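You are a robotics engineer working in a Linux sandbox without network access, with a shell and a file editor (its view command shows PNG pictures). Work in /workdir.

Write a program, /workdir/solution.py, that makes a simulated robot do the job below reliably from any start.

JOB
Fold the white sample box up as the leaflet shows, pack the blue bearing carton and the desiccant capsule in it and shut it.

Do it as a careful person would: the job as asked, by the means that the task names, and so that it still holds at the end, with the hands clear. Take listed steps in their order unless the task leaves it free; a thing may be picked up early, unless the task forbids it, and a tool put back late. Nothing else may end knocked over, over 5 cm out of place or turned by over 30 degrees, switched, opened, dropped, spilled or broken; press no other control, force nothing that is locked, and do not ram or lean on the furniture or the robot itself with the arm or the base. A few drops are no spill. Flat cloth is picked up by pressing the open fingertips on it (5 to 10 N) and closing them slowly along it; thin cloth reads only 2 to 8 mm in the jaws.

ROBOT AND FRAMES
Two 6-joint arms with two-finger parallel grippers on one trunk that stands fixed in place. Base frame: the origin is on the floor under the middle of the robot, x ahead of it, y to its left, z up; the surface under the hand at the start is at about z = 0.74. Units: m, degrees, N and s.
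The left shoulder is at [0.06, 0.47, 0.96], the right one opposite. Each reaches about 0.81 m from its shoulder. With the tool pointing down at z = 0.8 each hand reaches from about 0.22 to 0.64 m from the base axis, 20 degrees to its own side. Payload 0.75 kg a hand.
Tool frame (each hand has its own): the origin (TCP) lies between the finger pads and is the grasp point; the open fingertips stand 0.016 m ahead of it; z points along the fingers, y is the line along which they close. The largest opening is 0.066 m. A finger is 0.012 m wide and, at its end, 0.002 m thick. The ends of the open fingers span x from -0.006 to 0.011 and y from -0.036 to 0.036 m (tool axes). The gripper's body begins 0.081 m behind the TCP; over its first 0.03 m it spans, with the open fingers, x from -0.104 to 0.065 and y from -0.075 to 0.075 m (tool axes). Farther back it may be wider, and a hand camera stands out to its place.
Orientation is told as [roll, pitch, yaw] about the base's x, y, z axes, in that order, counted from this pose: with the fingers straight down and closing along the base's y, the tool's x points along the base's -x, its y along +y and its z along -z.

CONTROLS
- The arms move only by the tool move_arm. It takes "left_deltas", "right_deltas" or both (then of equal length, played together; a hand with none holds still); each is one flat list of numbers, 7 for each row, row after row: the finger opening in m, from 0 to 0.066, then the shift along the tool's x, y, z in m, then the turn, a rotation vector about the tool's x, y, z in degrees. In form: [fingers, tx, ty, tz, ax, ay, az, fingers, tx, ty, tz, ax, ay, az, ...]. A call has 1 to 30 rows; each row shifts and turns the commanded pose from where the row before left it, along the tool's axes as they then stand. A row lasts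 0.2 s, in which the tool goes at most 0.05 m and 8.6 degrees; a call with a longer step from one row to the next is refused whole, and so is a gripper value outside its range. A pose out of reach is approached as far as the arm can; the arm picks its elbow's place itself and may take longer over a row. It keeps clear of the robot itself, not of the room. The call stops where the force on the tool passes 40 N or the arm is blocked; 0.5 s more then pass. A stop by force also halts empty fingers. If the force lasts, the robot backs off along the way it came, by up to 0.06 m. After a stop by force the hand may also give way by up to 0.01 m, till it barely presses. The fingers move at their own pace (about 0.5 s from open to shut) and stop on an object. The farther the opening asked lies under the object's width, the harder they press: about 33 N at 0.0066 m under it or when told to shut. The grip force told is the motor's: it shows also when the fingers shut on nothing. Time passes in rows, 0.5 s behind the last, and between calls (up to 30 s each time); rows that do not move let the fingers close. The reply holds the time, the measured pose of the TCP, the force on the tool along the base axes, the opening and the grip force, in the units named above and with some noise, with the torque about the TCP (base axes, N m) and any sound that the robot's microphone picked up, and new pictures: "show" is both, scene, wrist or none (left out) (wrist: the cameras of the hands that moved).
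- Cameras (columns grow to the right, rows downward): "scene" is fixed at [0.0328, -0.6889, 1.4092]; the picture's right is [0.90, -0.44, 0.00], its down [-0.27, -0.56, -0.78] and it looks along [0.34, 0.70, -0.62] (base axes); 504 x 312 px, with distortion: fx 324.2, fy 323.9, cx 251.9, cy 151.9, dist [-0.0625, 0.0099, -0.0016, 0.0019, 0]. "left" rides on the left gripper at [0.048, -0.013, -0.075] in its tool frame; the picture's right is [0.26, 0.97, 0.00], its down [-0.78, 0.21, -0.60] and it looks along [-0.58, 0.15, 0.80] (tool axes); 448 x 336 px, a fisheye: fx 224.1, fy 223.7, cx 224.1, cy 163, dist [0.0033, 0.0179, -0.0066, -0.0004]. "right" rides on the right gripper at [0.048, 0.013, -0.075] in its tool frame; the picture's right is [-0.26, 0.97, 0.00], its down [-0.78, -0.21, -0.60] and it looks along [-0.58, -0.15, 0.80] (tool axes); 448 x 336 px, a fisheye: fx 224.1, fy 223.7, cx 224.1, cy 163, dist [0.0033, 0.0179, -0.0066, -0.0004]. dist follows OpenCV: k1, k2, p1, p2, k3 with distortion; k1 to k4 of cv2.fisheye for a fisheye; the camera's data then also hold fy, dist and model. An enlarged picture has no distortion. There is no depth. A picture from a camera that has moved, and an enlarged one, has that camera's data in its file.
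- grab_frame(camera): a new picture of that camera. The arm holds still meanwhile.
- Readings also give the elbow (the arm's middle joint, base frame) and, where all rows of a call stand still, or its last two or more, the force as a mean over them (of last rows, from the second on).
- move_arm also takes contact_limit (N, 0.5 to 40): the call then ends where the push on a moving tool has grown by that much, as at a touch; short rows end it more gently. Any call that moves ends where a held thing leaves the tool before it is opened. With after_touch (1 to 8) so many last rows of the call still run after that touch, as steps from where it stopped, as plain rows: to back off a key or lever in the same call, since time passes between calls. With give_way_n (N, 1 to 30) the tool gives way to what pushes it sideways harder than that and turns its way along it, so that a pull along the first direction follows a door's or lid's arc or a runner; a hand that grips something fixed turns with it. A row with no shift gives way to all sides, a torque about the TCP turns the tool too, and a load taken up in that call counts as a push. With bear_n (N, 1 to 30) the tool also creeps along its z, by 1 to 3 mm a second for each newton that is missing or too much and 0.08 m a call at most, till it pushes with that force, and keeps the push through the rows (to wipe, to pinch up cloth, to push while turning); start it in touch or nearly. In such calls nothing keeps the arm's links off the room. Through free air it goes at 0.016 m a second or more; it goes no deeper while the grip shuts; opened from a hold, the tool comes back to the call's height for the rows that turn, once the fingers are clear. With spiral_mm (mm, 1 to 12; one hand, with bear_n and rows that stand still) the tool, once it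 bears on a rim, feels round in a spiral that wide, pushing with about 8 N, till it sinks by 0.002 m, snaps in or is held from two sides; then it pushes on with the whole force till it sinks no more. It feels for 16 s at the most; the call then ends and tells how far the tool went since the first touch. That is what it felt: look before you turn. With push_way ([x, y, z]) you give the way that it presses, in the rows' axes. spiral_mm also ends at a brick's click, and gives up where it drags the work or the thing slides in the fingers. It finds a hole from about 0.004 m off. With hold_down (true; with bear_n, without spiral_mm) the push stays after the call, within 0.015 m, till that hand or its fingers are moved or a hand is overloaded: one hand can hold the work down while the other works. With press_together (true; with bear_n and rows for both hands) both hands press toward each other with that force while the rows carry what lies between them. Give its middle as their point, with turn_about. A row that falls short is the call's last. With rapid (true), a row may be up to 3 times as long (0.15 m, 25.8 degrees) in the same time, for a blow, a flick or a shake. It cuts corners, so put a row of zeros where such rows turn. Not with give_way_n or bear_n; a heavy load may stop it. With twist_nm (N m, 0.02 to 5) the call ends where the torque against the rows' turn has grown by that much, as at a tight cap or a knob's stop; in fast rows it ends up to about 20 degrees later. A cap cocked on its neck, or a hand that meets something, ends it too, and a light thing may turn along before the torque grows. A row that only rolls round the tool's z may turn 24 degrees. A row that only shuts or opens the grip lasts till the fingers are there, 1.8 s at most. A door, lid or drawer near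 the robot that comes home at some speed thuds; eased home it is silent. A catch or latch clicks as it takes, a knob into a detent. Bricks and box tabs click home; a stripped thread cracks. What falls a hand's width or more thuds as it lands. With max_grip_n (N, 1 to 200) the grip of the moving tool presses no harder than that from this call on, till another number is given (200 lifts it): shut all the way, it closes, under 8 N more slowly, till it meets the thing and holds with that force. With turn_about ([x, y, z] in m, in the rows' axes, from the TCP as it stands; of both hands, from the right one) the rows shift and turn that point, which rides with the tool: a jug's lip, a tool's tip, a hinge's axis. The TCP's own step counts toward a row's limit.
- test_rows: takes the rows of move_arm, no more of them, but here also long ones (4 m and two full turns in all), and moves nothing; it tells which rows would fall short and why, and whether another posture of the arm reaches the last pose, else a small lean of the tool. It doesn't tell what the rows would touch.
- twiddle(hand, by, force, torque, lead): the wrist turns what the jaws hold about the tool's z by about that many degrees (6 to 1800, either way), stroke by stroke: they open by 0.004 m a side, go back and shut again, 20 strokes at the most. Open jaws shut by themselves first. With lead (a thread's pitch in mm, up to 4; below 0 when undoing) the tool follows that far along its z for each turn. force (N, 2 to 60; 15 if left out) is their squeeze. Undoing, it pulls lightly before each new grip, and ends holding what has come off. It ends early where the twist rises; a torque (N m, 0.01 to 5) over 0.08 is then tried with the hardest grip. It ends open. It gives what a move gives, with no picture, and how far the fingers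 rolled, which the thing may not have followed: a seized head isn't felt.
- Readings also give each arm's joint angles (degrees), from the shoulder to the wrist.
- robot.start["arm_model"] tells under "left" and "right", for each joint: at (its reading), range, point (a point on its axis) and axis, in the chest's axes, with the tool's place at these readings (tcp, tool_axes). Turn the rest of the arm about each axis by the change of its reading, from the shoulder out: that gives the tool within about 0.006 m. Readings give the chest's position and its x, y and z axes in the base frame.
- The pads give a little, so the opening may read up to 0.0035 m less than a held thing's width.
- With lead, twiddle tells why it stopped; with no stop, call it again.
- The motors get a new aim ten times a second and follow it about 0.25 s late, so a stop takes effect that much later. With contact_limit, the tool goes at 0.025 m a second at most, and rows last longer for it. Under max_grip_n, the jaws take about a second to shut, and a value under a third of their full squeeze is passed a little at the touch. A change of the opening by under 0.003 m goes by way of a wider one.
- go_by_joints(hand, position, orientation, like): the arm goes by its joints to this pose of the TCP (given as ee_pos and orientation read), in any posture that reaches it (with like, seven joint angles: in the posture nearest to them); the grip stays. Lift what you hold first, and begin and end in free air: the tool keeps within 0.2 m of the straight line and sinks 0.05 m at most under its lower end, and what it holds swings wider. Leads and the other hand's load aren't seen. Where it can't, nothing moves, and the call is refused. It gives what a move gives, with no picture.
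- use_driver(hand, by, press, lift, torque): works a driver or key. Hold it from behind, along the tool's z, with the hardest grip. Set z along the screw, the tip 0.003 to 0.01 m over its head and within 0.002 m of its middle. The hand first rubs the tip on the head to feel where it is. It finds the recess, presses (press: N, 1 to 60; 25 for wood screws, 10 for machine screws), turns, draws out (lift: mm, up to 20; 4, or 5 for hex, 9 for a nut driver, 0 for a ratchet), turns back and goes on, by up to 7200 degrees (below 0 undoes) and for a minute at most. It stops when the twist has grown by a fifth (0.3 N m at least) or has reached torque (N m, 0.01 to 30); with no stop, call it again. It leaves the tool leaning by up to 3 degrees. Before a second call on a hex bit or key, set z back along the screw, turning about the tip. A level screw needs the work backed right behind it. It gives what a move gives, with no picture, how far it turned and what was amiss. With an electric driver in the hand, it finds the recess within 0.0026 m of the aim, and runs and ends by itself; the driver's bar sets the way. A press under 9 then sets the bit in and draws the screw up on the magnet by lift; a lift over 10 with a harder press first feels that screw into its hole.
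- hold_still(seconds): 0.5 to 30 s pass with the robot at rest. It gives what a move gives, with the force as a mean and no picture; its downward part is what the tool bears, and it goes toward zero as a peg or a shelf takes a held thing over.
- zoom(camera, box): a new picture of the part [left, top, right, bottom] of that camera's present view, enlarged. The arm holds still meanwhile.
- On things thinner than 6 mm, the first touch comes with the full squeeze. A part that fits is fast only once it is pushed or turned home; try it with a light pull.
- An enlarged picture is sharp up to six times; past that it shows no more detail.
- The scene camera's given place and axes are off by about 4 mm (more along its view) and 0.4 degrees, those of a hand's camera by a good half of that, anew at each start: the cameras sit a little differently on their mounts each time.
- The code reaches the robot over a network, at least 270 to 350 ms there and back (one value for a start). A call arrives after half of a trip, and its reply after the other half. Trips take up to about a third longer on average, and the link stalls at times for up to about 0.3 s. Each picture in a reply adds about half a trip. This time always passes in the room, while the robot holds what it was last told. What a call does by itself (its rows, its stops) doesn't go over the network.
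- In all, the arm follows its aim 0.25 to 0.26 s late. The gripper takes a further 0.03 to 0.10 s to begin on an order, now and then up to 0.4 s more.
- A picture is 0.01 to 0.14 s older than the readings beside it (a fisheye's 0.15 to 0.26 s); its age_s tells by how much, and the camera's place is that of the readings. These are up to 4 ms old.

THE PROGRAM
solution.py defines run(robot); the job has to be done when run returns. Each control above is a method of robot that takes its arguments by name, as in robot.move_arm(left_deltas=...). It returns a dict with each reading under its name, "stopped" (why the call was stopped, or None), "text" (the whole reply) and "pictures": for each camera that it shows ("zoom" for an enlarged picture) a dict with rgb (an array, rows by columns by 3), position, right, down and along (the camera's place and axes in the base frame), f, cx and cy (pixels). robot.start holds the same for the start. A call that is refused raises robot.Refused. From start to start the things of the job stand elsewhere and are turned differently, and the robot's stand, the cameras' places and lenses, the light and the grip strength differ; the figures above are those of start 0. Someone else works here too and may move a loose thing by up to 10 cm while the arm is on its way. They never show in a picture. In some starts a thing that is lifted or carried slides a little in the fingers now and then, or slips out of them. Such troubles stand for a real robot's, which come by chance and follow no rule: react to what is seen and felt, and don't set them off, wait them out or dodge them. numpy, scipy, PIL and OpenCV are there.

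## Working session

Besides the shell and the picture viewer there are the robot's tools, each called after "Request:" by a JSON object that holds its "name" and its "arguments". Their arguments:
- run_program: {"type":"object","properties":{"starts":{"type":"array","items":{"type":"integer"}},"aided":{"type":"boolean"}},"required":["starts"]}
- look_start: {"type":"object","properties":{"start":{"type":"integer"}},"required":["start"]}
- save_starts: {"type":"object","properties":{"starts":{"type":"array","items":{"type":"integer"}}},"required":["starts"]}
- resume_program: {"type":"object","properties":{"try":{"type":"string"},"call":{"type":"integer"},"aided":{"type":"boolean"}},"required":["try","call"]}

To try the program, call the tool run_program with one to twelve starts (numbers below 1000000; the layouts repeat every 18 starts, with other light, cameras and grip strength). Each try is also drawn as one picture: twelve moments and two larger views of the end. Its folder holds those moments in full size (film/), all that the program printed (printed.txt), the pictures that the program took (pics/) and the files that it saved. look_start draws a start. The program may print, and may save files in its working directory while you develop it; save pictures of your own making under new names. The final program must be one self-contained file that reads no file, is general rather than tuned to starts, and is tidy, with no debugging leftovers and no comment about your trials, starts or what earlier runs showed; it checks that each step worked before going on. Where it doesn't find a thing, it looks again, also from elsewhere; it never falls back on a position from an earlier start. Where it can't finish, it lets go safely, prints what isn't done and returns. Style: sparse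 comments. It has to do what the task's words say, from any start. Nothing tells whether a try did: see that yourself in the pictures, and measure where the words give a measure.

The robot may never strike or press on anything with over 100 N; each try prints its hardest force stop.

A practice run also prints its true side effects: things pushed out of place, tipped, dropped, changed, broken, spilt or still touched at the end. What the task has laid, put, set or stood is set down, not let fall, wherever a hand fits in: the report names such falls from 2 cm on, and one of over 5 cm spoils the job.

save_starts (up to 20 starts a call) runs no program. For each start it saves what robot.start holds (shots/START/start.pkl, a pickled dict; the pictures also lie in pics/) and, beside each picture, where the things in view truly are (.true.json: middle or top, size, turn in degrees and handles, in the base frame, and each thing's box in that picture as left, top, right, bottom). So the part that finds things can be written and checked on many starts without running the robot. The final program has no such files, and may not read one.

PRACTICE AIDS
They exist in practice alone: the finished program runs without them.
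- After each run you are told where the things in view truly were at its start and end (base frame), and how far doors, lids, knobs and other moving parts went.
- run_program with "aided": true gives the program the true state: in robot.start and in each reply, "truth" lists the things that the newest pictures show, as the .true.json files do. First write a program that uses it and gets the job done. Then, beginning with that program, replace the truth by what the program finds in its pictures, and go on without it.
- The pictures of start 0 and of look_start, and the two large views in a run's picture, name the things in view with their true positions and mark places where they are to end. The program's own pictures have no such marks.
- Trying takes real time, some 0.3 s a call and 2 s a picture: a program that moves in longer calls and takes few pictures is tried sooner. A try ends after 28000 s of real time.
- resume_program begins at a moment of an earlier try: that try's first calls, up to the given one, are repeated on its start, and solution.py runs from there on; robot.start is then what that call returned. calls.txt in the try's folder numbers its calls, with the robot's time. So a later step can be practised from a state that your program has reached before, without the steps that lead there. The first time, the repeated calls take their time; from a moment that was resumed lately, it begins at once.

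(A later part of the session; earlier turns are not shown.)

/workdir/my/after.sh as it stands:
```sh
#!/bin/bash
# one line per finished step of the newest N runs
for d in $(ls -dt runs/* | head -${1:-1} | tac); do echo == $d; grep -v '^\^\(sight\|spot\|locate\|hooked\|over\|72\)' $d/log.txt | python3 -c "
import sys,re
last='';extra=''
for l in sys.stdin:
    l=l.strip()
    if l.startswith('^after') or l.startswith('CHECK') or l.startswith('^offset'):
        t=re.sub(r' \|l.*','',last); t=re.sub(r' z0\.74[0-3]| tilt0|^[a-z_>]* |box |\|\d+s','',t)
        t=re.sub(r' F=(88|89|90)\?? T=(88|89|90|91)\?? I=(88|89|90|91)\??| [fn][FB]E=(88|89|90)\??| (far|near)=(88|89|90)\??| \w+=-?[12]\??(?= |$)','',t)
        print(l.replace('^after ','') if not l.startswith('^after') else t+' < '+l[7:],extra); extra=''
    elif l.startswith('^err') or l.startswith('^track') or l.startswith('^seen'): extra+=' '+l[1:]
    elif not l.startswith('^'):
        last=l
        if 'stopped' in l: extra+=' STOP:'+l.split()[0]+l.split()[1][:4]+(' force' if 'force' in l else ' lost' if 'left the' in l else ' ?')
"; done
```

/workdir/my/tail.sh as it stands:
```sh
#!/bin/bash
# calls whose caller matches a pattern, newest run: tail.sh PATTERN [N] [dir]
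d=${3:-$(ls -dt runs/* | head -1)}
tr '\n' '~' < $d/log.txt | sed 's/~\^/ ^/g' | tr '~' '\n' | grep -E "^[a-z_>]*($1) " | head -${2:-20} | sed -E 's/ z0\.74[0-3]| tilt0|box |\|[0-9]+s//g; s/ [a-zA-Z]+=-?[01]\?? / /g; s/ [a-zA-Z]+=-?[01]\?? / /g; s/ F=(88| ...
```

```bash
cd /workdir; bash my/after.sh 2 | cut -c1-220
```

```text
== runs/093_start3
^offset 5.8 2.0 0.8 tips 12 
CHECKPOINT survey call 33 
CHECKPOINT clear call 43 
[56] 0.344 -0.074 -1.1  < slide the box into place  err -1 0 0  q0.57 err -1 1 -0  q0.58
^offset 7.0 2.7 0.5 tips 12 
CHECKPOINT place call 90 
[99] 0.334 -0.074 -0.6  < slide the box into place  err -1 0 0  q0.58
[112] 0.332 -0.068 -1.7 near=7 < crease the near side  err -1 -0 0  q0.59
[125] 0.327 -0.063 -4.0 far=10? near=7 < crease the far side  err -1 0 0  q0.57
[138] 0.326 -0.064 -4.0 far=86 fFE=-33 fBE=-33 near=7 < raise the far side  err -1 1 0  q0.53
[152] 0.369 -0.075 -1.1 far=86 fFE=-33 fBE=-33 near=7 < slide the box into place  err 0 -1 -0  q0.51 err -2 -0 -0  q0.57
[165] 0.372 -0.074 -0.6 far=85 fFE=-33 fBE=-33 near=86 nFE=-37 nBE=-37 < raise the near side  err -0 1 -0  q0.41
CHECKPOINT sides call 167 
[179] 0.341 -0.075 0.0 far=85 fFE=-33 fBE=-33 near=86 nFE=-37 nBE=-37 < slide the box into place  err -1 -0 -0  q0.43 err -1 -0 0  q0.46
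[188] 0.342 -0.074 0.0 far=81 fFE=84 fBE=-33 near=86 nFE=-37 nBE=-37 < fold the far front ear  err -1 -0 0  q0.46
[194] 0.343 -0.074 0.0 far=81 fFE=84 fBE=-32 near=82 nBE=-37 < fold the near front ear  err -1 0 0  q0.43
CHECKPOINT front ears call 196 
[200] 0.343 -0.074 0.0 far=81 fFE=84 fBE=-32 near=87 nBE=-37 < straighten the near side  err -1 0 0  q0.40
[206] 0.343 -0.073 0.5 far=86 fFE=84 fBE=-32 near=87 nBE=-37 < straighten the far side  err -1 -0 -0  q0.38
[213] 0.344 -0.074 0.5 I=27 far=86 fFE=84 fBE=-32 near=87 nBE=-37 < lift the front edge  err -1 0 -0  q0.39
[220] 0.344 -0.074 0.5 F=43 I=28 far=84 fFE=84 fBE=-32 near=87 nBE=-37 < raise the front wall  err -1 0 -0  q0.38
CHECKPOINT front call 222 
[230] 0.344 -0.074 0.5 F=26 T=51 I=24 far=84 fFE=84 fBE=-32 near=87 nBE=-37 < crease the top of the front wall  err -1 1 -0  q0.37 UNSURE F:33/4 err -0 1 -0  q0.38
[248] 0.342 -0.076 1.1 fBE=-32 nBE=-37 < roll the front wall till its tabs click  STOP:roll>pinch_front[237 lost err 1 0 -0 fFE:-8 q0.31
CHECKPOINT rolled call 250 
[257] 0.342 -0.076 1.1 nBE=-37 < fold the far back ear  err 0 1 -0  q0.33
[263] 0.342 -0.076 1.1 < fold the near back ear  err 1 1 -0  q0.33
CHECKPOINT back ears call 265 
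[271] 0.343 -0.075 1.7 L=10 < lift the lid's edge  err -0 2 -0  q0.34
[279] 0.344 -0.075 2.3 B=31 L=14? < raise the back wall  err -0 -0 0  q0.34
CHECKPOINT back call 281 
[286] 0.343 -0.075 1.7 B=31 L=9? Fl=-4 fW=69? < fold the far wing  err -0 -1 -0 B:4 fW:4? q0.32
[293] 0.339 -0.077 -1.7 B=32 L=12? Fl=-4 fW=88? < fold the far wing in  err -1 -1 0  q0.32
[301] 0.347 -0.078 0.0 B=29? L=13 Fl=-4 fW=88 < slide the box into place  err -0 1 -0 fW:4 q0.32
[311] 0.348 -0.080 -0.5 B=31 L=12? Fl=-6 fW=88? nW=66 < fold the near wing  err 0 0 0  q0.32
[318] 0.352 -0.078 2.3 B=29 L=14? Fl=-6 fW=88? nW=93 < fold the near wing in  err -0 -0 1 fW:4? q0.30
[325] 0.352 -0.078 2.3 B=21 L=12? Fl=54 fW=88? nW=93 < fold the flap  err -0 1 0 Fl:4 q0.25
CHECKPOINT lid call 327 
[356] 0.352 -0.079 2.5 B=22 L=12 Fl=54 fW=88 nW=93 < pack the carton  STOP:put>carry[342 lost err -0 1 0  q0.25
[371] 0.353 -0.081 2.3 B=22 L=12 Fl=54 fW=88 nW=93 < pack the carton  err -0 0 0 Fl:4 q0.25
[386] 0.353 -0.081 2.3 B=22 L=12 Fl=54 fW=88 nW=93 < pack the capsule  err -0 1 0  q0.25
CHECKPOINT packed call 388 
[402] 0.354 -0.080 2.3 B=88 L=95 Fl=85 fW=88 nW=92 < shut the lid  err 1 1 0 Fl:5 q0.27
CHECKPOINT shut call 405 
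== runs/093_start6
^offset 2.1 -2.0 0.2 tips 12 
CHECKPOINT survey call 33 
[45] 0.322 -0.153 -23.5  < move the capsule aside 
[55] 0.322 -0.153 -23.5  < move the carton aside 
CHECKPOINT clear call 57 
[73] 0.350 -0.073 -4.6  < slide the box into place  err -1 0 0  q0.56 err 0 -1 -0  q0.60 err -1 -1 -0  q0.61
[84] 0.348 -0.071 -4.0  < slide the box into place  err -0 -1 -0  q0.61
^offset 1.7 -2.2 0.1 tips 11 
CHECKPOINT place call 118 
[128] 0.345 -0.068 -5.1 near=7 < crease the near side  err -1 1 -0  q0.62
[141] 0.347 -0.067 -2.3 near=7 < slide the box into place  err -2 0 0  q0.61
[154] 0.339 -0.063 -4.6 far=5? near=7 < crease the far side  err -1 0 0  q0.62
[167] 0.335 -0.066 -6.9 far=84 fFE=-22 fBE=-22 near=7 < raise the far side  err -1 1 0  q0.60
[181] 0.375 -0.069 -1.1 far=84 fFE=-22 fBE=-22 near=7 < slide the box into place  err -1 0 0  q0.56 err -2 1 -0  q0.59
[194] 0.379 -0.067 -0.6 far=84 fFE=-22 fBE=-22 near=86 nFE=-37 nBE=-37 < raise the near side  err -1 1 -0  q0.53
CHECKPOINT sides call 196 
[209] 0.345 -0.070 0.0 far=83 fFE=-22 fBE=-22 near=86 nFE=-37 nBE=-37 < slide the box into place  err -1 -1 -0  q0.51 err -2 1 -0  q0.51
[218] 0.345 -0.069 0.0 far=77 fFE=82 fBE=-21 near=86 nFE=-37 nBE=-37 < fold the far front ear  err -1 1 -0  q0.50
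[224] 0.346 -0.068 0.0 far=77 fFE=82 fBE=-21 near=82 nBE=-37 < fold the near front ear  err -1 -0 -0  q0.52
CHECKPOINT front ears call 226 
[230] 0.346 -0.068 0.0 far=77 fFE=82 fBE=-21 near=87 nBE=-37 < straighten the near side  err -1 0 -0  q0.42
[236] 0.346 -0.068 0.0 far=84 fFE=82 fBE=-21 near=87 nBE=-37 < straighten the far side  err -1 1 0  q0.42
[243] 0.347 -0.069 0.0 far=84 fFE=82 fBE=-21 near=87 nBE=-37 < lift the front edge  err -2 1 -0  q0.43
[250] 0.347 -0.069 0.0 F=3 T=8? I=8 far=84 fFE=82 fBE=-21 near=87 nBE=-37 < lift the front edge  err -1 1 -0  q0.43
[257] 0.348 -0.069 0.0 F=44 T=9 I=8 far=82 fFE=82 fBE=-21 near=86 nBE=-37 < raise the front wall  err -2 1 -0  q0.43
CHECKPOINT front call 259 
[264] 0.348 -0.069 0.0 F=26 T=56 I=8 far=82 fFE=82 fBE=-21 near=86 nBE=-37 < crease the top of the front wall  err -2 1 -0  q0.40
[280] 0.346 -0.070 0.5 fBE=-21 nBE=-37 < roll the front wall till its tabs click  STOP:roll>roll_front[270 lost err -0 2 0 fFE:5 q0.44
CHECKPOINT rolled call 282 
[289] 0.347 -0.072 0.0 nBE=-37 < fold the far back ear  err 0 1 0  q0.45
[295] 0.347 -0.072 0.0 < fold the near back ear  err 0 1 0  q0.43
CHECKPOINT back ears call 297 
[303] 0.348 -0.071 0.6 L=9 < lift the lid's edge  err -1 1 -0  q0.44
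[311] 0.348 -0.071 0.6 B=30 L=14 < raise the back wall  err -1 2 0  q0.39
CHECKPOINT back call 313 
[318] 0.347 -0.072 0.0 B=30 L=7? Fl=-4 fW=68? < fold the far wing  err -1 2 -0 fBE:4 q0.39
[325] 0.342 -0.073 -3.5 B=30 L=10? Fl=-4 fW=93? < fold the far wing in  err -1 2 -0  q0.43
[333] 0.351 -0.072 0.0 B=29? L=12 Fl=-4 fW=93 < slide the box into place  err -0 2 -0  q0.35
[343] 0.351 -0.072 -0.5 B=30 L=11? Fl=-5 fW=93? nW=66 < fold the near wing  err -1 2 0  q0.38
[350] 0.354 -0.070 2.3 B=28 L=19? Fl=-4 fW=93? nW=88 < fold the near wing in  err -1 1 0 L:-7? q0.38
[357] 0.353 -0.070 2.3 B=21 L=11? Fl=53 fW=93? nW=88 < fold the flap  err 0 2 -0  q0.37
CHECKPOINT lid call 359 
[376] 0.354 -0.071 2.3 B=21 L=11 Fl=53 fW=93 nW=88 < pack the carton  err -1 2 -0  q0.33
[391] 0.354 -0.071 2.3 B=21 L=11 Fl=53 fW=93 nW=88 < pack the capsule  err -1 2 -0  q0.33
CHECKPOINT packed call 393 
[407] 0.354 -0.070 2.3 B=88 L=95 Fl=85 fW=92 nW=88 < shut the lid  err 1 2 0 Fl:5 nW:-5 q0.34
CHECKPOINT shut call 410 
```

View /workdir/runs/093_start3/film.png

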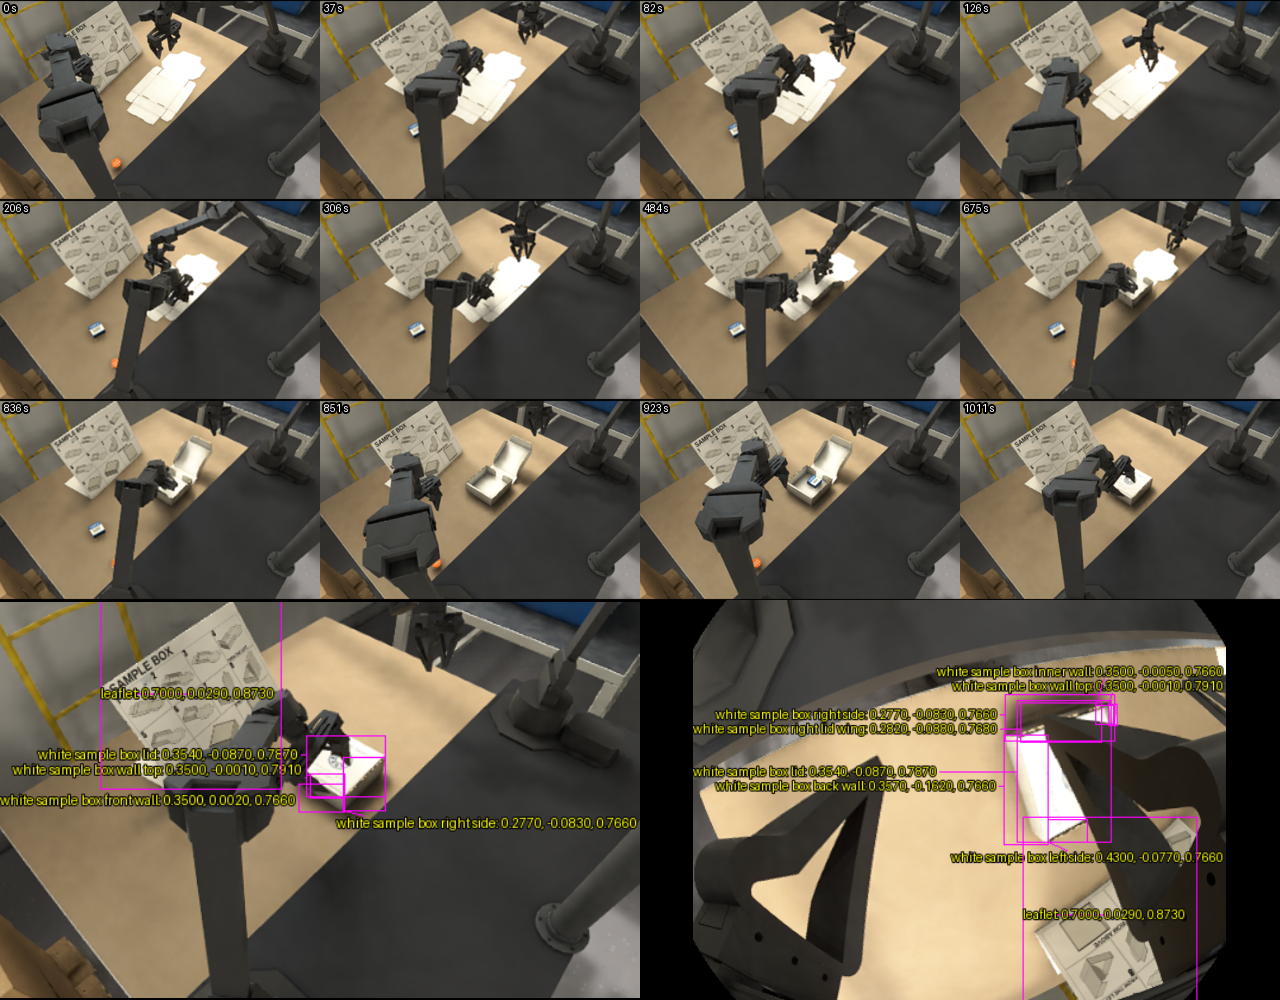

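```bash
cd /workdir; rm -rf my/src_093; cp -r src my/src_093; awk '/CHECKPOINT lid/{f=1} f' runs/093_start3/log.txt | sed -E 's/ box [^|]* \|l/ |l/; s/\|[0-9]+s//; s/\[ +/[/g; s/  +/ /g; s/ \|r \[[^|]*F\[[^]]*\]//' | cut -c1-220 | head -40; bash my/tail.sh 'tuck_flap|press_lid|lower_lid' 20 runs/093_start3; grep -A3 -- '--- 342' runs/093_start3/text.txt | cut -c1-400
```

```text
CHECKPOINT lid call 327
release [328] |l*[-5 21 18] e[-1 1 -5] g0 F[9 -16 -8] 
find_items>go [329] |l*[-44 246 213] e[1 -1 3] g66 F[9 -9 -2] 
^locate carton None true [0.424 0.311 -1.772]
^spot carton None true [0.424 0.311 -1.772]
^locate capsule [0.246 0.355 0. ] true [0.249 0.354 1.509]
^spot capsule [0.246 0.355 0. ] true [0.249 0.354 1.509]
find_items>go [332] |l*[-55 97 210] e[-1 -0 0] g66 F[-7 11 -1] 
^locate carton None true [0.424 0.311 -1.772]
^locate carton None true [0.424 0.311 -1.772]
^spot carton None true [0.424 0.311 -1.772]
^locate capsule [0.246 0.355 0. ] true [0.249 0.354 1.509]
^spot capsule [0.246 0.355 0. ] true [0.249 0.354 1.509]
find_items>go [335] |l*[-38 377 211] e[0 -0 1] g66 F[9 -6 -1] 
^locate carton [0.421 0.312 -0.192] true [0.424 0.311 -1.772]
^spot carton [0.421 0.312 -0.192] true [0.424 0.311 -1.772]
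^locate capsule [0.245 0.355 0. ] true [0.249 0.354 1.509]
^spot capsule [0.245 0.355 0. ] true [0.249 0.354 1.509]
pick>go [338] |l*[85 382 63] e[2 -1 1] g66 F[2 -0 4] 
^locate carton [0.421 0.312 -0.209] true [0.424 0.311 -1.772]
carry>pick [340] |l*[85 383 6] e[2 0 -2] g66 F[-8 3 5] 
carry>pick [341] |l*[86 382 6] e[3 -0 -2] g52 F[-7 1 4] 
put>carry [342] |l*[14 350 33] e[14 278 -37] g0 F[7 -3 -6] stopped in row 12 (left hand): the held thing left the tool; the commanded pose is now the measured one
back_off>let_go [345] |l*[15 371 110] e[0 0 2] g0 F[-0 -1 -7] 
look>go [346] |l*[-87 120 157] e[1 -1 -3] g66 F[-8 10 -1] 
^err -0 1 0 q0.25
find_items>go [350] |l*[-45 250 210] e[-0 2 0] g66 F[7 -9 -1] 
^spot carton None true [0.377 0.311 -1.615]
^locate capsule [0.246 0.355 0. ] true [0.249 0.354 1.509]
^spot capsule [0.246 0.355 0. ] true [0.249 0.354 1.509]
find_items>go [353] |l*[-55 96 210] e[-2 -2 -0] g66 F[-7 11 -1] 
^spot carton None true [0.377 0.311 -1.615]
^locate capsule [0.246 0.355 0. ] true [0.249 0.354 1.509]
^spot capsule [0.246 0.355 0. ] true [0.249 0.354 1.509]
find_items>go [356] |l*[-36 377 210] e[2 -1 0] g66 F[8 -6 -0] 
^locate carton [0.374 0.312 -0.035] true [0.377 0.311 -1.615]
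^spot carton [0.374 0.312 -0.035] true [0.377 0.311 -1.615]
^locate capsule [0.245 0.355 0. ] true [0.249 0.354 1.509]
^spot capsule [0.245 0.355 0. ] true [0.249 0.354 1.509]
^after pack the carton
lower_lid [392] 0.353 -0.081 2.3 B=86 L=32 Fl=54 fW=88 nW=93 |r*[1 -80 76] e[1 0 -1] g62 F[-6 -5 5] 
lower_lid [393] 0.353 -0.081 2.3 B=90 L=43 Fl=54 fW=88 nW=93 |r*[1 -66 63] e[1 1 -2] g62 F[-6 -5 7] 
tuck_flap [394] 0.353 -0.079 2.5 B=90 L=42 Fl=54 fW=88 nW=93 |l*[-1 48 180] e[-1 0 0] g0 F[-8 10 1] 
tuck_flap [395] 0.353 -0.079 2.5 B=89 L=69 Fl=108 fW=88 nW=93 |l*[-0 67 86] e[-0 -0 1] g0 F[1 3 5] |r*[-0 -61 52] e[-0 -1 -1] g62 F[-2 -4 0] ^pushed
tuck_flap [396] 0.354 -0.080 2.5 B=88 L=94 Fl=86 fW=88 nW=92 |l*[-7 69 54] e[-7 -4 1] g0 F[-1 2 4] |r*[-0 -61 36] e[-0 -4 -7] g62 F[-4 -4 7] ^in
tuck_flap [397] 0.354 -0.080 2.3 B=88 L=94 Fl=85 fW=88 nW=92 |l*[-1 96 99] e[-1 1 -1] g0 F[8 -11 -8] ^left away
press_lid [398] 0.354 -0.080 2.3 F=91 T=90 I=90 B=88 L=95 Fl=85 fW=88 nW=92 |l*[-3 63 52] e[-3 2 -0] g33 F[4 -8 17] ^pressed
press_lid [399] 0.354 -0.080 2.3 F=91 T=90 I=90 B=88 L=95 Fl=85 fW=88 nW=92 |r*[-2 -107 121] e[-2 -0 -2] g62 F[8 5 -6] ^right away
press_lid [400] 0.354 -0.080 2.3 B=88 L=95 Fl=85 fW=88 nW=92 |l*[-2 62 104] e[-2 1 -6] g32 F[0 -1 -7] ^released
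--- 342
clock: 864.1
left_ee_pos: [0.3506, 0.2826, 0.7853]
left_orientation: [-1.7, 27.4, 89.6]
```

```bash
cd /workdir; cat src/55_items.py; cat my/t10.py; sed -n 1,70p src/10_kin.py
```

```text
# ---------------------------------------------------------------- finding the carton and the capsule

ITEM_WIDTH = {"carton": 53, "capsule": 37}
ITEM_HEIGHT = 20 * MM


def tint(name, excess):
    """How far a pixel, by how much browner than the table it is, has the carton's blue or the capsule's orange."""
    return np.clip((-excess - 0.5) / 0.2 if name == "carton" else (excess - 0.15) / 0.15, 0, 1)


def from_above(view, images, centre, reach, z, step=1):
    """Images of a view as seen from above on a level plane: rows along y, columns along x, step mm apart."""
    x, y = np.meshgrid(*[spread(reach, step) * MM + c for c in centre[:2]])
    pixels = view.project(np.stack([x, y, np.full_like(x, z)], -1))
    return [view.sample(pixels, image.astype(np.float32)) * view.shows(pixels) for image in images]


def stencils(name, yaw, slant):
    """Where the thing shows its colour, and its whole shape, on the plane of its top; its foot is shifted by slant (mm)."""
    def filled(points):
        mask = np.zeros((101, 101), np.uint8)
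        return cv2.fillConvexPoly(mask, cv2.convexHull(np.rint((points + 50) * 16).astype(np.int32)), 255, cv2.LINE_AA, 4) / np.float32(255)

    half = ITEM_WIDTH[name] / 2 - 0.7
    if name == "capsule":
        top = np.array([(cos(a), sin(a)) for a in range(0, 360, 10)]) * half
        return [filled(np.r_[top, top + slant * 0.25])] * 2
    top, label = [block(*ends, -half, half, 0, 0)[:, :2] @ rz(yaw)[:2, :2].T for ends in ((-half, half), (-22.5, 8))]
    shape = filled(np.r_[top, top + slant])
    return shape * (1 - filled(label)), shape


def locate_item(name, view, near):
    """The thing's place and turn (x, y, yaw) within 40 mm of a point, or None."""
    def under(image, mask):
        return cv2.matchTemplate(image.astype(np.float32), mask, cv2.TM_CCORR)

    excess, clear = from_above(view, (brownness(view.rgb, 0.3) - table_tone(view), view.clear), near, 90, TABLE + ITEM_HEIGHT)
    on_card = np.median((excess * clear)[55:-55, 55:-55]) < -0.2
    colour = tint(name, excess + 0.2 * (on_card and name == "capsule")) * clear
    colour = cv2.morphologyEx(colour, cv2.MORPH_CLOSE, cv2.getStructuringElement(cv2.MORPH_ELLIPSE, (11, 11))) * clear
    thing = np.maximum(colour, np.clip((np.abs(excess) - 0.1) / 0.12, 0, 1) * clear) + 0.7 * (1 - clear)
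    best = vec(*near[:2], 0)
    for step, count in ((6, 30), (1, 5)) if name == "carton" else ((1, 0), (1, 0)):
        slant, fits = (view.p - vec(*best[:2], 0))[:2] * ITEM_HEIGHT / (view.p[2] - TABLE) / MM, []
        for yaw in best[2] + spread(step * count, step) * DEG:
            painted, shape = stencils(name, yaw, slant)
            hit, seen, stray = under(colour, painted), under(clear, painted), under(colour, cv2.dilate(shape, np.ones((21, 21))))
            overlap = hit / (seen + stray - hit + 0.1 * painted.sum()) * (seen > 0.45 * painted.sum())
            overlap *= under(thing, shape) / shape.sum()
            j, i = np.unravel_index(overlap.argmax(), overlap.shape)
            fits.append((overlap[j, i], near[0] + (i - 40) * MM, near[1] + (j - 40) * MM, yaw))
        overlap, *best = max(fits)
    DEBUG.update(overlap=overlap)
    return vec(*best) if overlap > {"carton": 0.42, "capsule": 0.58}[name] else None


def spot_item(name, views):
    """Looks for the thing all over the table, in one view after the other."""
    middle = vec(0.42, 0.01)
    for view in views:
        colour, = from_above(view, [tint(name, brownness(view.rgb, 0.3) - table_tone(view)) * view.clear], middle, 480, TABLE + ITEM_HEIGHT, 4)
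        colour[:, np.abs(spread(480, 4)) > 280] = 0
        colour = cv2.GaussianBlur(colour, (0, 0), 4) - cv2.GaussianBlur(colour, (0, 0), 12)
        for _ in range(3):
            j, i = np.unravel_index(colour.argmax(), colour.shape)
            found = locate_item(name, view, middle + (vec(i, j) * 4 - 480) * MM) if colour[j, i] > 0.02 else None
            if found is not None and abs(found[1] - middle[1]) < 0.48:
                return found
            cv2.circle(colour, (int(i), int(j)), 12, 0, -1)
    return None


def bare_table(spot, views, item):
    """Whether a view shows nothing but table round a spot, save for the thing that is to go there."""
    x, y = np.meshgrid(*[spread(48, 3) * MM + c for c in spot])
    disc = (np.hypot(x - spot[0], y - spot[1]) < 0.048) & (np.hypot(x - item[0], y - item[1]) > 0.065)
    for view in views:
        brown, clear = from_above(view, (brownness(view.rgb, 1) - table_tone(view), view.clear), spot, 48, TABLE, 3)
        seen = disc & (clear > 0.9)
        if seen.sum() >= 0.8 * disc.sum() and (np.abs(brown) > 0.17)[seen].sum() <= 0.03 * disc.sum():
            return True
    return False
exec(open('/workdir/my/data.py').read())
import json
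def e(r,t,n): return 'None' if r is None else f"{(r[0]-t[0])/MM:.1f},{(r[1]-t[1])/MM:.1f}"+(f",{wrap((r[2]-t[2])/DEG,90):.0f}" if n=='carton' else '')+f" o{DEBUG['overlap']:.2f}"
runs=sys.argv[1:] or ('077','088')
for d in looks(*runs,kind='locate'):
    t0=time.time(); n=d['name']; print(name(d),n,e(locate_item(n,d['views'][0],d['near']),d['items'][n],n),f'{time.time()-t0:.1f}s')
for d in looks(*runs,kind='spot'):
    print(name(d),' | '.join(' ; '.join(e(spot_item(n,[v]),d['items'][n],n) for v in d['views']) for n in ITEM_WIDTH))
if len(sys.argv)<2:
  for s in range(18):
    st=pickle.load(open(f'/workdir/shots/{s}/start.pkl','rb')); v=View(st['pictures']['scene'])
    arms=[Arm(h,Calibration(),st) for h in HANDS]; v.arms=[p for a in arms for p in arm_parts(a.hand,a.q,a.gap)]; v.clear=unhidden(v)
    T=json.load(open(glob.glob(f'/workdir/shots/{s}/pics/*scene.true.json')[0])); T=T if isinstance(T,list) else T.get('things',T.get('truth'))
    T={x['name'].split()[-1]:vec(*x['centre'][:2],x['yaw']*DEG) for x in T if 'centre' in x and 'yaw' in x}
    print(s,' | '.join(e(spot_item(n,[v]),T[n],n) if n in T else 'hidden '+str(spot_item(n,[v])) for n in ITEM_WIDTH),''.join('.#'[not bare_table(vec(x,.19),[v],vec(0,0))] for x in np.arange(.25,.6,.02)))
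"""Fold the sample box as its leaflet shows, pack the carton and the capsule, and shut it."""
import copy
import re
from collections import namedtuple

import cv2
import numpy as np
from scipy.ndimage import map_coordinates
from scipy.spatial import ConvexHull
from scipy.spatial.transform import Rotation as Rot

MM = 0.001
DEG = np.pi / 180
TABLE = 0.74
PLATE_EDGE, PLATE_TOP = 0.18, 0.833
OPEN = 0.066
HANDS = ("left", "right")
TIP = np.array([3.8, 0, 16.0]) * MM
EX, EY, EZ = np.eye(3)


class Trouble(Exception):
    pass


# ---------------------------------------------------------------- geometry

def vec(*v):
    return np.array(v, float)


def unit(v):
    return np.asarray(v, float) / (np.linalg.norm(v) + 1e-12)


def rx(a):
    c, s = np.cos(a), np.sin(a)
    return np.array([[1, 0, 0], [0, c, -s], [0, s, c]])


def ry(a):
    c, s = np.cos(a), np.sin(a)
    return np.array([[c, 0, s], [0, 1, 0], [-s, 0, c]])


def rz(a):
    c, s = np.cos(a), np.sin(a)
    return np.array([[c, -s, 0], [s, c, 0], [0, 0, 1]])


def rotation(v):
    return cv2.Rodrigues(np.asarray(v, float))[0]


def rotvec(R):
    return Rot.from_matrix(R).as_rotvec()


def wrap(a, period=2 * np.pi):
    return (a + period / 2) % period - period / 2


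DOWN = np.diag([-1.0, 1.0, -1.0])


def aim(yaw, lean_x=0.0, lean_y=0.0):
    """Tool axes: turned by yaw, the fingers then swung toward +x and +y (all in degrees)."""
    return rotation(vec(lean_y, -lean_x, 0) * DEG) @ rz(yaw * DEG) @ DOWN
```

```bash
cd /workdir; cat src/30_cam.py; cat my/data.py
```

```text
# ---------------------------------------------------------------- cameras

class View:
    """A picture with its lens and the camera's pose (columns of R: right, down, along)."""

    def __init__(self, picture):
        self.rgb = np.asarray(picture["rgb"])
        self.size = vec(self.rgb.shape[1], self.rgb.shape[0])
        self.focal = vec(picture["f"], picture.get("fy", picture["f"]))
        self.centre = vec(picture["cx"], picture["cy"])
        self.model, self.dist = picture.get("model"), picture.get("dist")
        self.told_p = np.array(picture["position"], float)
        self.told_R = Rot.from_matrix(np.array([picture[k] for k in ("right", "down", "along")]).T).as_matrix()
        self.p, self.R = self.told_p, self.told_R
        self.hand = self.q = None
        self.white = cv2.GaussianBlur(self.rgb.min(2).astype(np.float32), (0, 0), 0.6)

    def lens(self, c):
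        x, y, z = c[..., 0], c[..., 1], c[..., 2]
        if self.model == "fisheye":
            r = np.hypot(x, y) + 1e-12
            t = np.minimum(np.arctan2(r, z), 1.5)
            k, t2 = self.dist, t * t
            s = t * (1 + t2 * (k[0] + t2 * (k[1] + t2 * (k[2] + t2 * k[3])))) / r
            a, b = x * s, y * s
        else:
            z = np.maximum(z, 1e-3)
            a, b = x / z, y / z
            if self.dist is not None:
                k1, k2, p1, p2, k3 = self.dist
                r2 = np.minimum(a * a + b * b, 2.0)
                g = 1 + r2 * (k1 + r2 * (k2 + r2 * k3))
                a, b = (a * g + 2 * p1 * a * b + p2 * (r2 + 2 * a * a),
                        b * g + p1 * (r2 + 2 * b * b) + 2 * p2 * a * b)
        return np.stack([a, b], -1) * self.focal + self.centre

    def project(self, points):
        return self.lens((points - self.p) @ self.R)

    def rays(self, pixels):
        d = (np.asarray(pixels, float).reshape(-1, 2) - self.centre) / self.focal
        if self.model == "fisheye":
            r = np.hypot(d[:, 0], d[:, 1]) + 1e-12
            t, k = r.copy(), self.dist
            for _ in range(8):
                t2 = t * t
                t = r / (1 + t2 * (k[0] + t2 * (k[1] + t2 * (k[2] + t2 * k[3]))))
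            c = np.c_[d * (np.sin(t) / r)[:, None], np.cos(t)]
        else:
            if self.dist is not None:
                d = cv2.undistortPoints(d[:, None], np.eye(3), np.asarray(self.dist, float))[:, 0]
            c = np.c_[d, np.ones(len(d))]
        return c @ self.R.T

    def on_plane(self, pixels, z):
        d = self.rays(pixels)
        return self.p + d * ((z - self.p[2]) / np.minimum(d[:, 2], -1e-3))[:, None]

    def shows(self, pixels, margin=3):
        ok = np.all((pixels > margin) & (pixels < self.size - 1 - margin), -1)
        if self.model == "fisheye":
            ok &= np.linalg.norm((pixels - self.centre) / self.focal, axis=-1) < 1.03
        return ok

    def sample(self, pixels, image=None):
        image = self.white if image is None else image
        return map_coordinates(image, [pixels[..., 1], pixels[..., 0]], order=1, mode="nearest")


def image_normals(view, points, along, outward):
    pixels = view.project(points)
    t = view.project(points + along * 1e-4) - pixels
    n = np.stack([t[:, 1], -t[:, 0]], 1) / (np.linalg.norm(t, axis=1)[:, None] + 1e-12)
    return pixels, n * np.where(((view.project(points + outward * 1e-4) - pixels) * n).sum(1) < 0, -1, 1)[:, None]


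def steepest_fall(view, pixels, normals, reach):
    """Along each normal: offset of the steepest fall in whiteness, and the values before and behind it."""
    steps = np.arange(-reach - 3, reach + 3.01, 0.5)
    line = pixels[:, None] + steps[None, :, None] * normals[:, None]
    value = view.sample(line)
    fall = value[:, :-4] - value[:, 4:]
    i, k = np.arange(len(pixels)), fall[:, 4:-4].argmax(1) + 4
    a, b, c = fall[i, k - 1], fall[i, k], fall[i, k + 1]
    offset = steps[k + 2] + 0.5 * np.clip(0.5 * (a - c) / np.minimum(a - 2 * b + c, -1e-6), -1, 1)
    ok = view.shows(line[:, 0]) & view.shows(line[:, -1]) & (b >= a) & (b >= c)
    return offset, value[i, k - 1], value[i, k + 7], b * ok


def jacobian(f, x, steps):
    base = f(x)
    return base, np.stack([(f(x + np.eye(len(x))[k] * s) - base) / s for k, s in enumerate(steps)], -1)


def flat_outline(box):
    cut = EDGE_ACROSS < 0
    R, t = box.frames()["floor"]
    return (EDGE_POINT[cut] + EZ * HALF) @ R.T + t, EDGE_OUT[cut] @ R.T


def outline_score(view, white, inner, outer):
    """How well bright card inside and darker table outside bear out an outline, given in camera axes."""
    a, b = view.lens(inner), view.lens(outer)
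    ok = view.shows(a) & view.shows(b)
    a, b = [np.clip(np.rint(u), 0, view.size - 1).astype(int) for u in (a, b)]
    card, table = white[a[..., 1], a[..., 0]], white[b[..., 1], b[..., 0]]
    return (np.clip(card - table, -20, 40) * (ok & (table > 0.25 * card))).sum(-1)


def locate_camera(view, box, spread):
    """Moves the view's pose onto the flat blank's outline; gives the information matrix of the fit, or None."""
    points, out = flat_outline(box)
    white = cv2.GaussianBlur(view.white, (0, 0), 1.5)
    inner, outer = [(points[::4] + out[::4] * d - view.p) @ view.R for d in (-6 * MM, 6 * MM)]
    grid, rolls = np.arange(-spread, spread + 0.1, 0.6), np.arange(-spread, spread + 0.1, 2.0)
    turns = Rot.from_rotvec(np.stack(np.meshgrid(grid, grid, rolls), -1).reshape(-1, 3) * DEG).as_matrix()
    view.R = view.R @ turns[outline_score(view, white, inner @ turns, outer @ turns).argmax()]
    p0, R0 = view.p, view.R
    weak = np.diag(1 / vec(*[0.03] * 3, *[0.2] * 3) ** 2)
    for reach in (8, 6, 4, 3, 2, 2, 2):
        pixels, normals = image_normals(view, points, np.cross(EZ, out), out)
        offset, card, table, fall = steepest_fall(view, pixels, normals, reach)
        ok = (fall > 12) & (table > 0.22 * card) & (card > 110)
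        if ok.sum() < 80:
            return None
        P, n = points[ok], normals[ok]
        _, J = jacobian(lambda x: (view.lens((P - view.p - x[:3]) @ rotation(x[3:]) @ view.R) * n).sum(1),
                        np.zeros(6), [1e-5] * 6)
        x, r = np.zeros(6), offset[ok]
        drift = np.r_[view.p - p0, rotvec(view.R @ R0.T)]
        for _ in range(6):
            w = 1 / (1 + ((r - J @ x) / max(0.4, reach / 5)) ** 2)
            info = (J.T * w) @ J
            x = np.linalg.solve(info + weak, (J.T * w) @ r - weak @ drift)
        view.p, view.R = view.p + x[:3], rotation(x[3:]) @ view.R
    return info if (np.abs(r - J @ x) < 0.6).sum() > max(80, 0.7 * len(r)) else None


def finger_outline(gap):
    """Points on the outline of the fingers' ends as the hand's camera sees it: place, direction, outward side."""
    lines = (((-0.8, 0, 16), (1, 0, 0), (0, -1, 0), np.linspace(2, 7.7, 8)),
             ((-0.8, 0, 16), (-0.352, 0.094, -1), (-1, -1, 0), np.linspace(3, 20, 10)),
             ((8.9, 2.7, 16), (0.205, 0.417, -1), (1, 0, 1), np.linspace(3, 20, 10)))
    found = [(((vec(*a) + vec(*d) * t) * MM + EY * gap / 2) * m, unit(d) * m, unit(out) * m)
             for m in (vec(1, 1, 1), vec(1, -1, 1)) for a, d, out, ts in lines for t in ts]
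    return [np.array(column) for column in zip(*found)]


def locate_fingers(view):
    """Where the point between the open fingertips lies in the axes of the hand's camera, or None."""
    p, R = forward(view.hand, view.q)[:2]
    eye = copy.copy(view)
    eye.p, eye.R = R.T @ (view.told_p - p), R.T @ view.told_R
    eye.white = 255 - cv2.GaussianBlur(view.rgb.max(2).astype(np.float32), (0, 0), 0.6)
    points, along, out = finger_outline(OPEN)
    normals = image_normals(eye, points, along, out)[1]
    grid = np.stack(np.meshgrid(*[np.arange(-9, 9.1) * MM] * 3), -1).reshape(-1, 3)
    u = eye.lens((points - eye.p - grid[:, None]) @ eye.R)
    eye.p = eye.p + grid[np.clip(eye.sample(u - 2 * normals) - eye.sample(u + 2 * normals), -10, 40).sum(1).argmax()]
    for reach in (3, 2, 2):
        offset, _, _, fall = steepest_fall(eye, eye.project(points), normals, reach)
        _, J = jacobian(lambda x: (eye.lens((points - eye.p - x) @ eye.R) * normals).sum(1), np.zeros(3), [1e-5] * 3)
        w = (fall > 15) / (1 + (offset / reach * 2) ** 2)
        eye.p = eye.p + np.linalg.solve((J.T * w) @ J + np.eye(3), (J.T * w) @ offset)
    return (TIP - eye.p) @ eye.R if ((fall > 15) & (np.abs(offset) < 0.6)).sum() >= 46 else None


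class Calibration:
    """Offsets of the joints' readings and of the cameras' mounts, fitted to sightings of the flat blank."""

    ARM_PRIOR = np.r_[vec(1.5, 1, 1, 3, 2.5, 3) * DEG, [2.5 * MM] * 3, [0.3 * DEG] * 3]
    PRIOR = np.r_[ARM_PRIOR, ARM_PRIOR, [7 * MM] * 3, [0.5 * DEG] * 3]
    FLOOR = np.diag(np.r_[[0.3 * MM] * 3, [0.04 * DEG] * 3] ** 2)

    def __init__(self):
        self.x = np.zeros(30)
        self.sightings, self.tips = [], []

    def part(self, hand, x=None):
        x = self.x if x is None else x
        return {"left": x[:12], "right": x[12:24], None: x[24:]}[hand]

    def offsets(self, hand):
        return self.part(hand)[:6]

    def camera(self, view, x=None):
        c = self.part(view.hand, x)
        if view.hand is None:
            return view.told_p + c[:3], rotation(c[3:]) @ view.told_R
        p0, R0 = forward(view.hand, view.q)[:2]
        p, R = forward(view.hand, view.q + c[:6])[:2]
        return p + R @ (R0.T @ (view.told_p - p0) + c[6:9]), R @ rotation(c[9:]) @ R0.T @ view.told_R

    def place(self, view):
        view.p, view.R = self.camera(view)
        return view

    def add(self, view, box, info):
        """Takes in a camera pose found against the box and corrects the offsets and the box, unless it is at odds."""
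        weight = np.linalg.cholesky(np.linalg.inv(np.linalg.inv(info + np.eye(6)) * 0.5 ** 2 + self.FLOOR)).T
        turn = np.kron(np.eye(2), box.R)
        self.sightings.append((view, box.local(view.p) * MM, box.R.T @ view.R, weight @ turn))
        tip = locate_fingers(view) if view.hand else None
        if tip is not None:
            self.tips.append((view, tip))
        x = np.r_[self.x, box.x, box.y, box.yaw]
        for _ in range(3):
            r, J = jacobian(self.misfit, x, [1e-6] * 33)
            x = x - np.linalg.lstsq(J, r, rcond=None)[0]
        self.last = np.abs(self.misfit(x)[-6:]).max(), np.abs(x[:30] / self.PRIOR).max()
        if np.abs(self.misfit(x)[-6:]).max() > 6:
            self.sightings.pop()
            return False
        self.x, (box.x, box.y, box.yaw) = x[:30], x[30:]
        return True

    def misfit(self, x):
        box, out = Box(*x[30:]), [x[:30] / self.PRIOR]
        for view, tip in self.tips:
            p, R = self.camera(view, x[:30])
            tcp, axes = forward(view.hand, view.q + self.part(view.hand, x[:30])[:6])[:2]
            out.append(((tcp + axes @ TIP - p) @ R - tip) / (0.5 * MM))
        for view, seen_p, seen_R, weight in self.sightings:
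            p, R = self.camera(view, x[:30])
            turn = cv2.Rodrigues(box.R.T @ R @ seen_R.T)[0][:, 0]
            out.append(weight @ np.r_[box.local(p) * MM - seen_p, turn])
        return np.concatenate(out)


import sys,pickle,glob,time,numpy as np
exec(''.join(open(f).read() for f in sorted(glob.glob('/workdir/src/*.py'))),globals())
np.set_printoptions(suppress=True,precision=2,linewidth=200)
SHORT={'front':'F','top':'T','inner':'I','back':'B','lid':'L','flap':'Fl','far':'far','near':'near','far front ear':'fFE','near front ear':'nFE','far back ear':'fBE','near back ear':'nBE','far wing':'fW','near wing':'nW'}
def mkview(d):
    pic=dict(rgb=d['rgb'],f=d['focal'][0],fy=d['focal'][1],cx=d['centre'][0],cy=d['centre'][1],model=d['model'],dist=d['dist'],position=d['told_p'],right=d['told_R'][:,0],down=d['told_R'][:,1],along=d['told_R'][:,2])
    v=View(pic); v.__dict__.update(d); v.clear=unhidden(v); return v
def mkbox(d): return Box(d['x'],d['y'],d['yaw'],dict(d['angles']))
def load(f):
    d=pickle.load(open(f,'rb')); d['views']=[mkview(v) for v in d['views']]; d['truth']=mkbox(d['truth']); d['file']=f
    if 'prior' in d: d['prior']=mkbox(d['prior'])
    return d
def looks(*runs,kind='track'):
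    for r in runs:
        for f in sorted(glob.glob(f'/workdir/runs/{r}*/look_*.pkl')):
            if pickle.load(open(f,'rb'))['kind']==kind: yield load(f)
def tile(ims,cols,w=448,h=336,out='/workdir/my/m.png'):
    rows=(len(ims)+cols-1)//cols; M=np.zeros((rows*h,cols*w,3),np.uint8)
    for k,(l,im) in enumerate(ims):
        s=min(w/im.shape[1],h/im.shape[0]); im=cv2.resize(im[...,::-1],None,fx=s,fy=s,interpolation=cv2.INTER_AREA)[:h,:w]; r,c=divmod(k,cols)
        M[r*h:r*h+im.shape[0],c*w:c*w+im.shape[1]]=im; cv2.putText(M,l,(c*w+3,r*h+14),0,0.45,(0,0,255),1,cv2.LINE_AA)
    cv2.imwrite(out,M)
def name(d): return d['file'].split('/')[-2][:3]+'.'+d['file'].split('start')[-1].replace('/look_0',':')[:-4]
```

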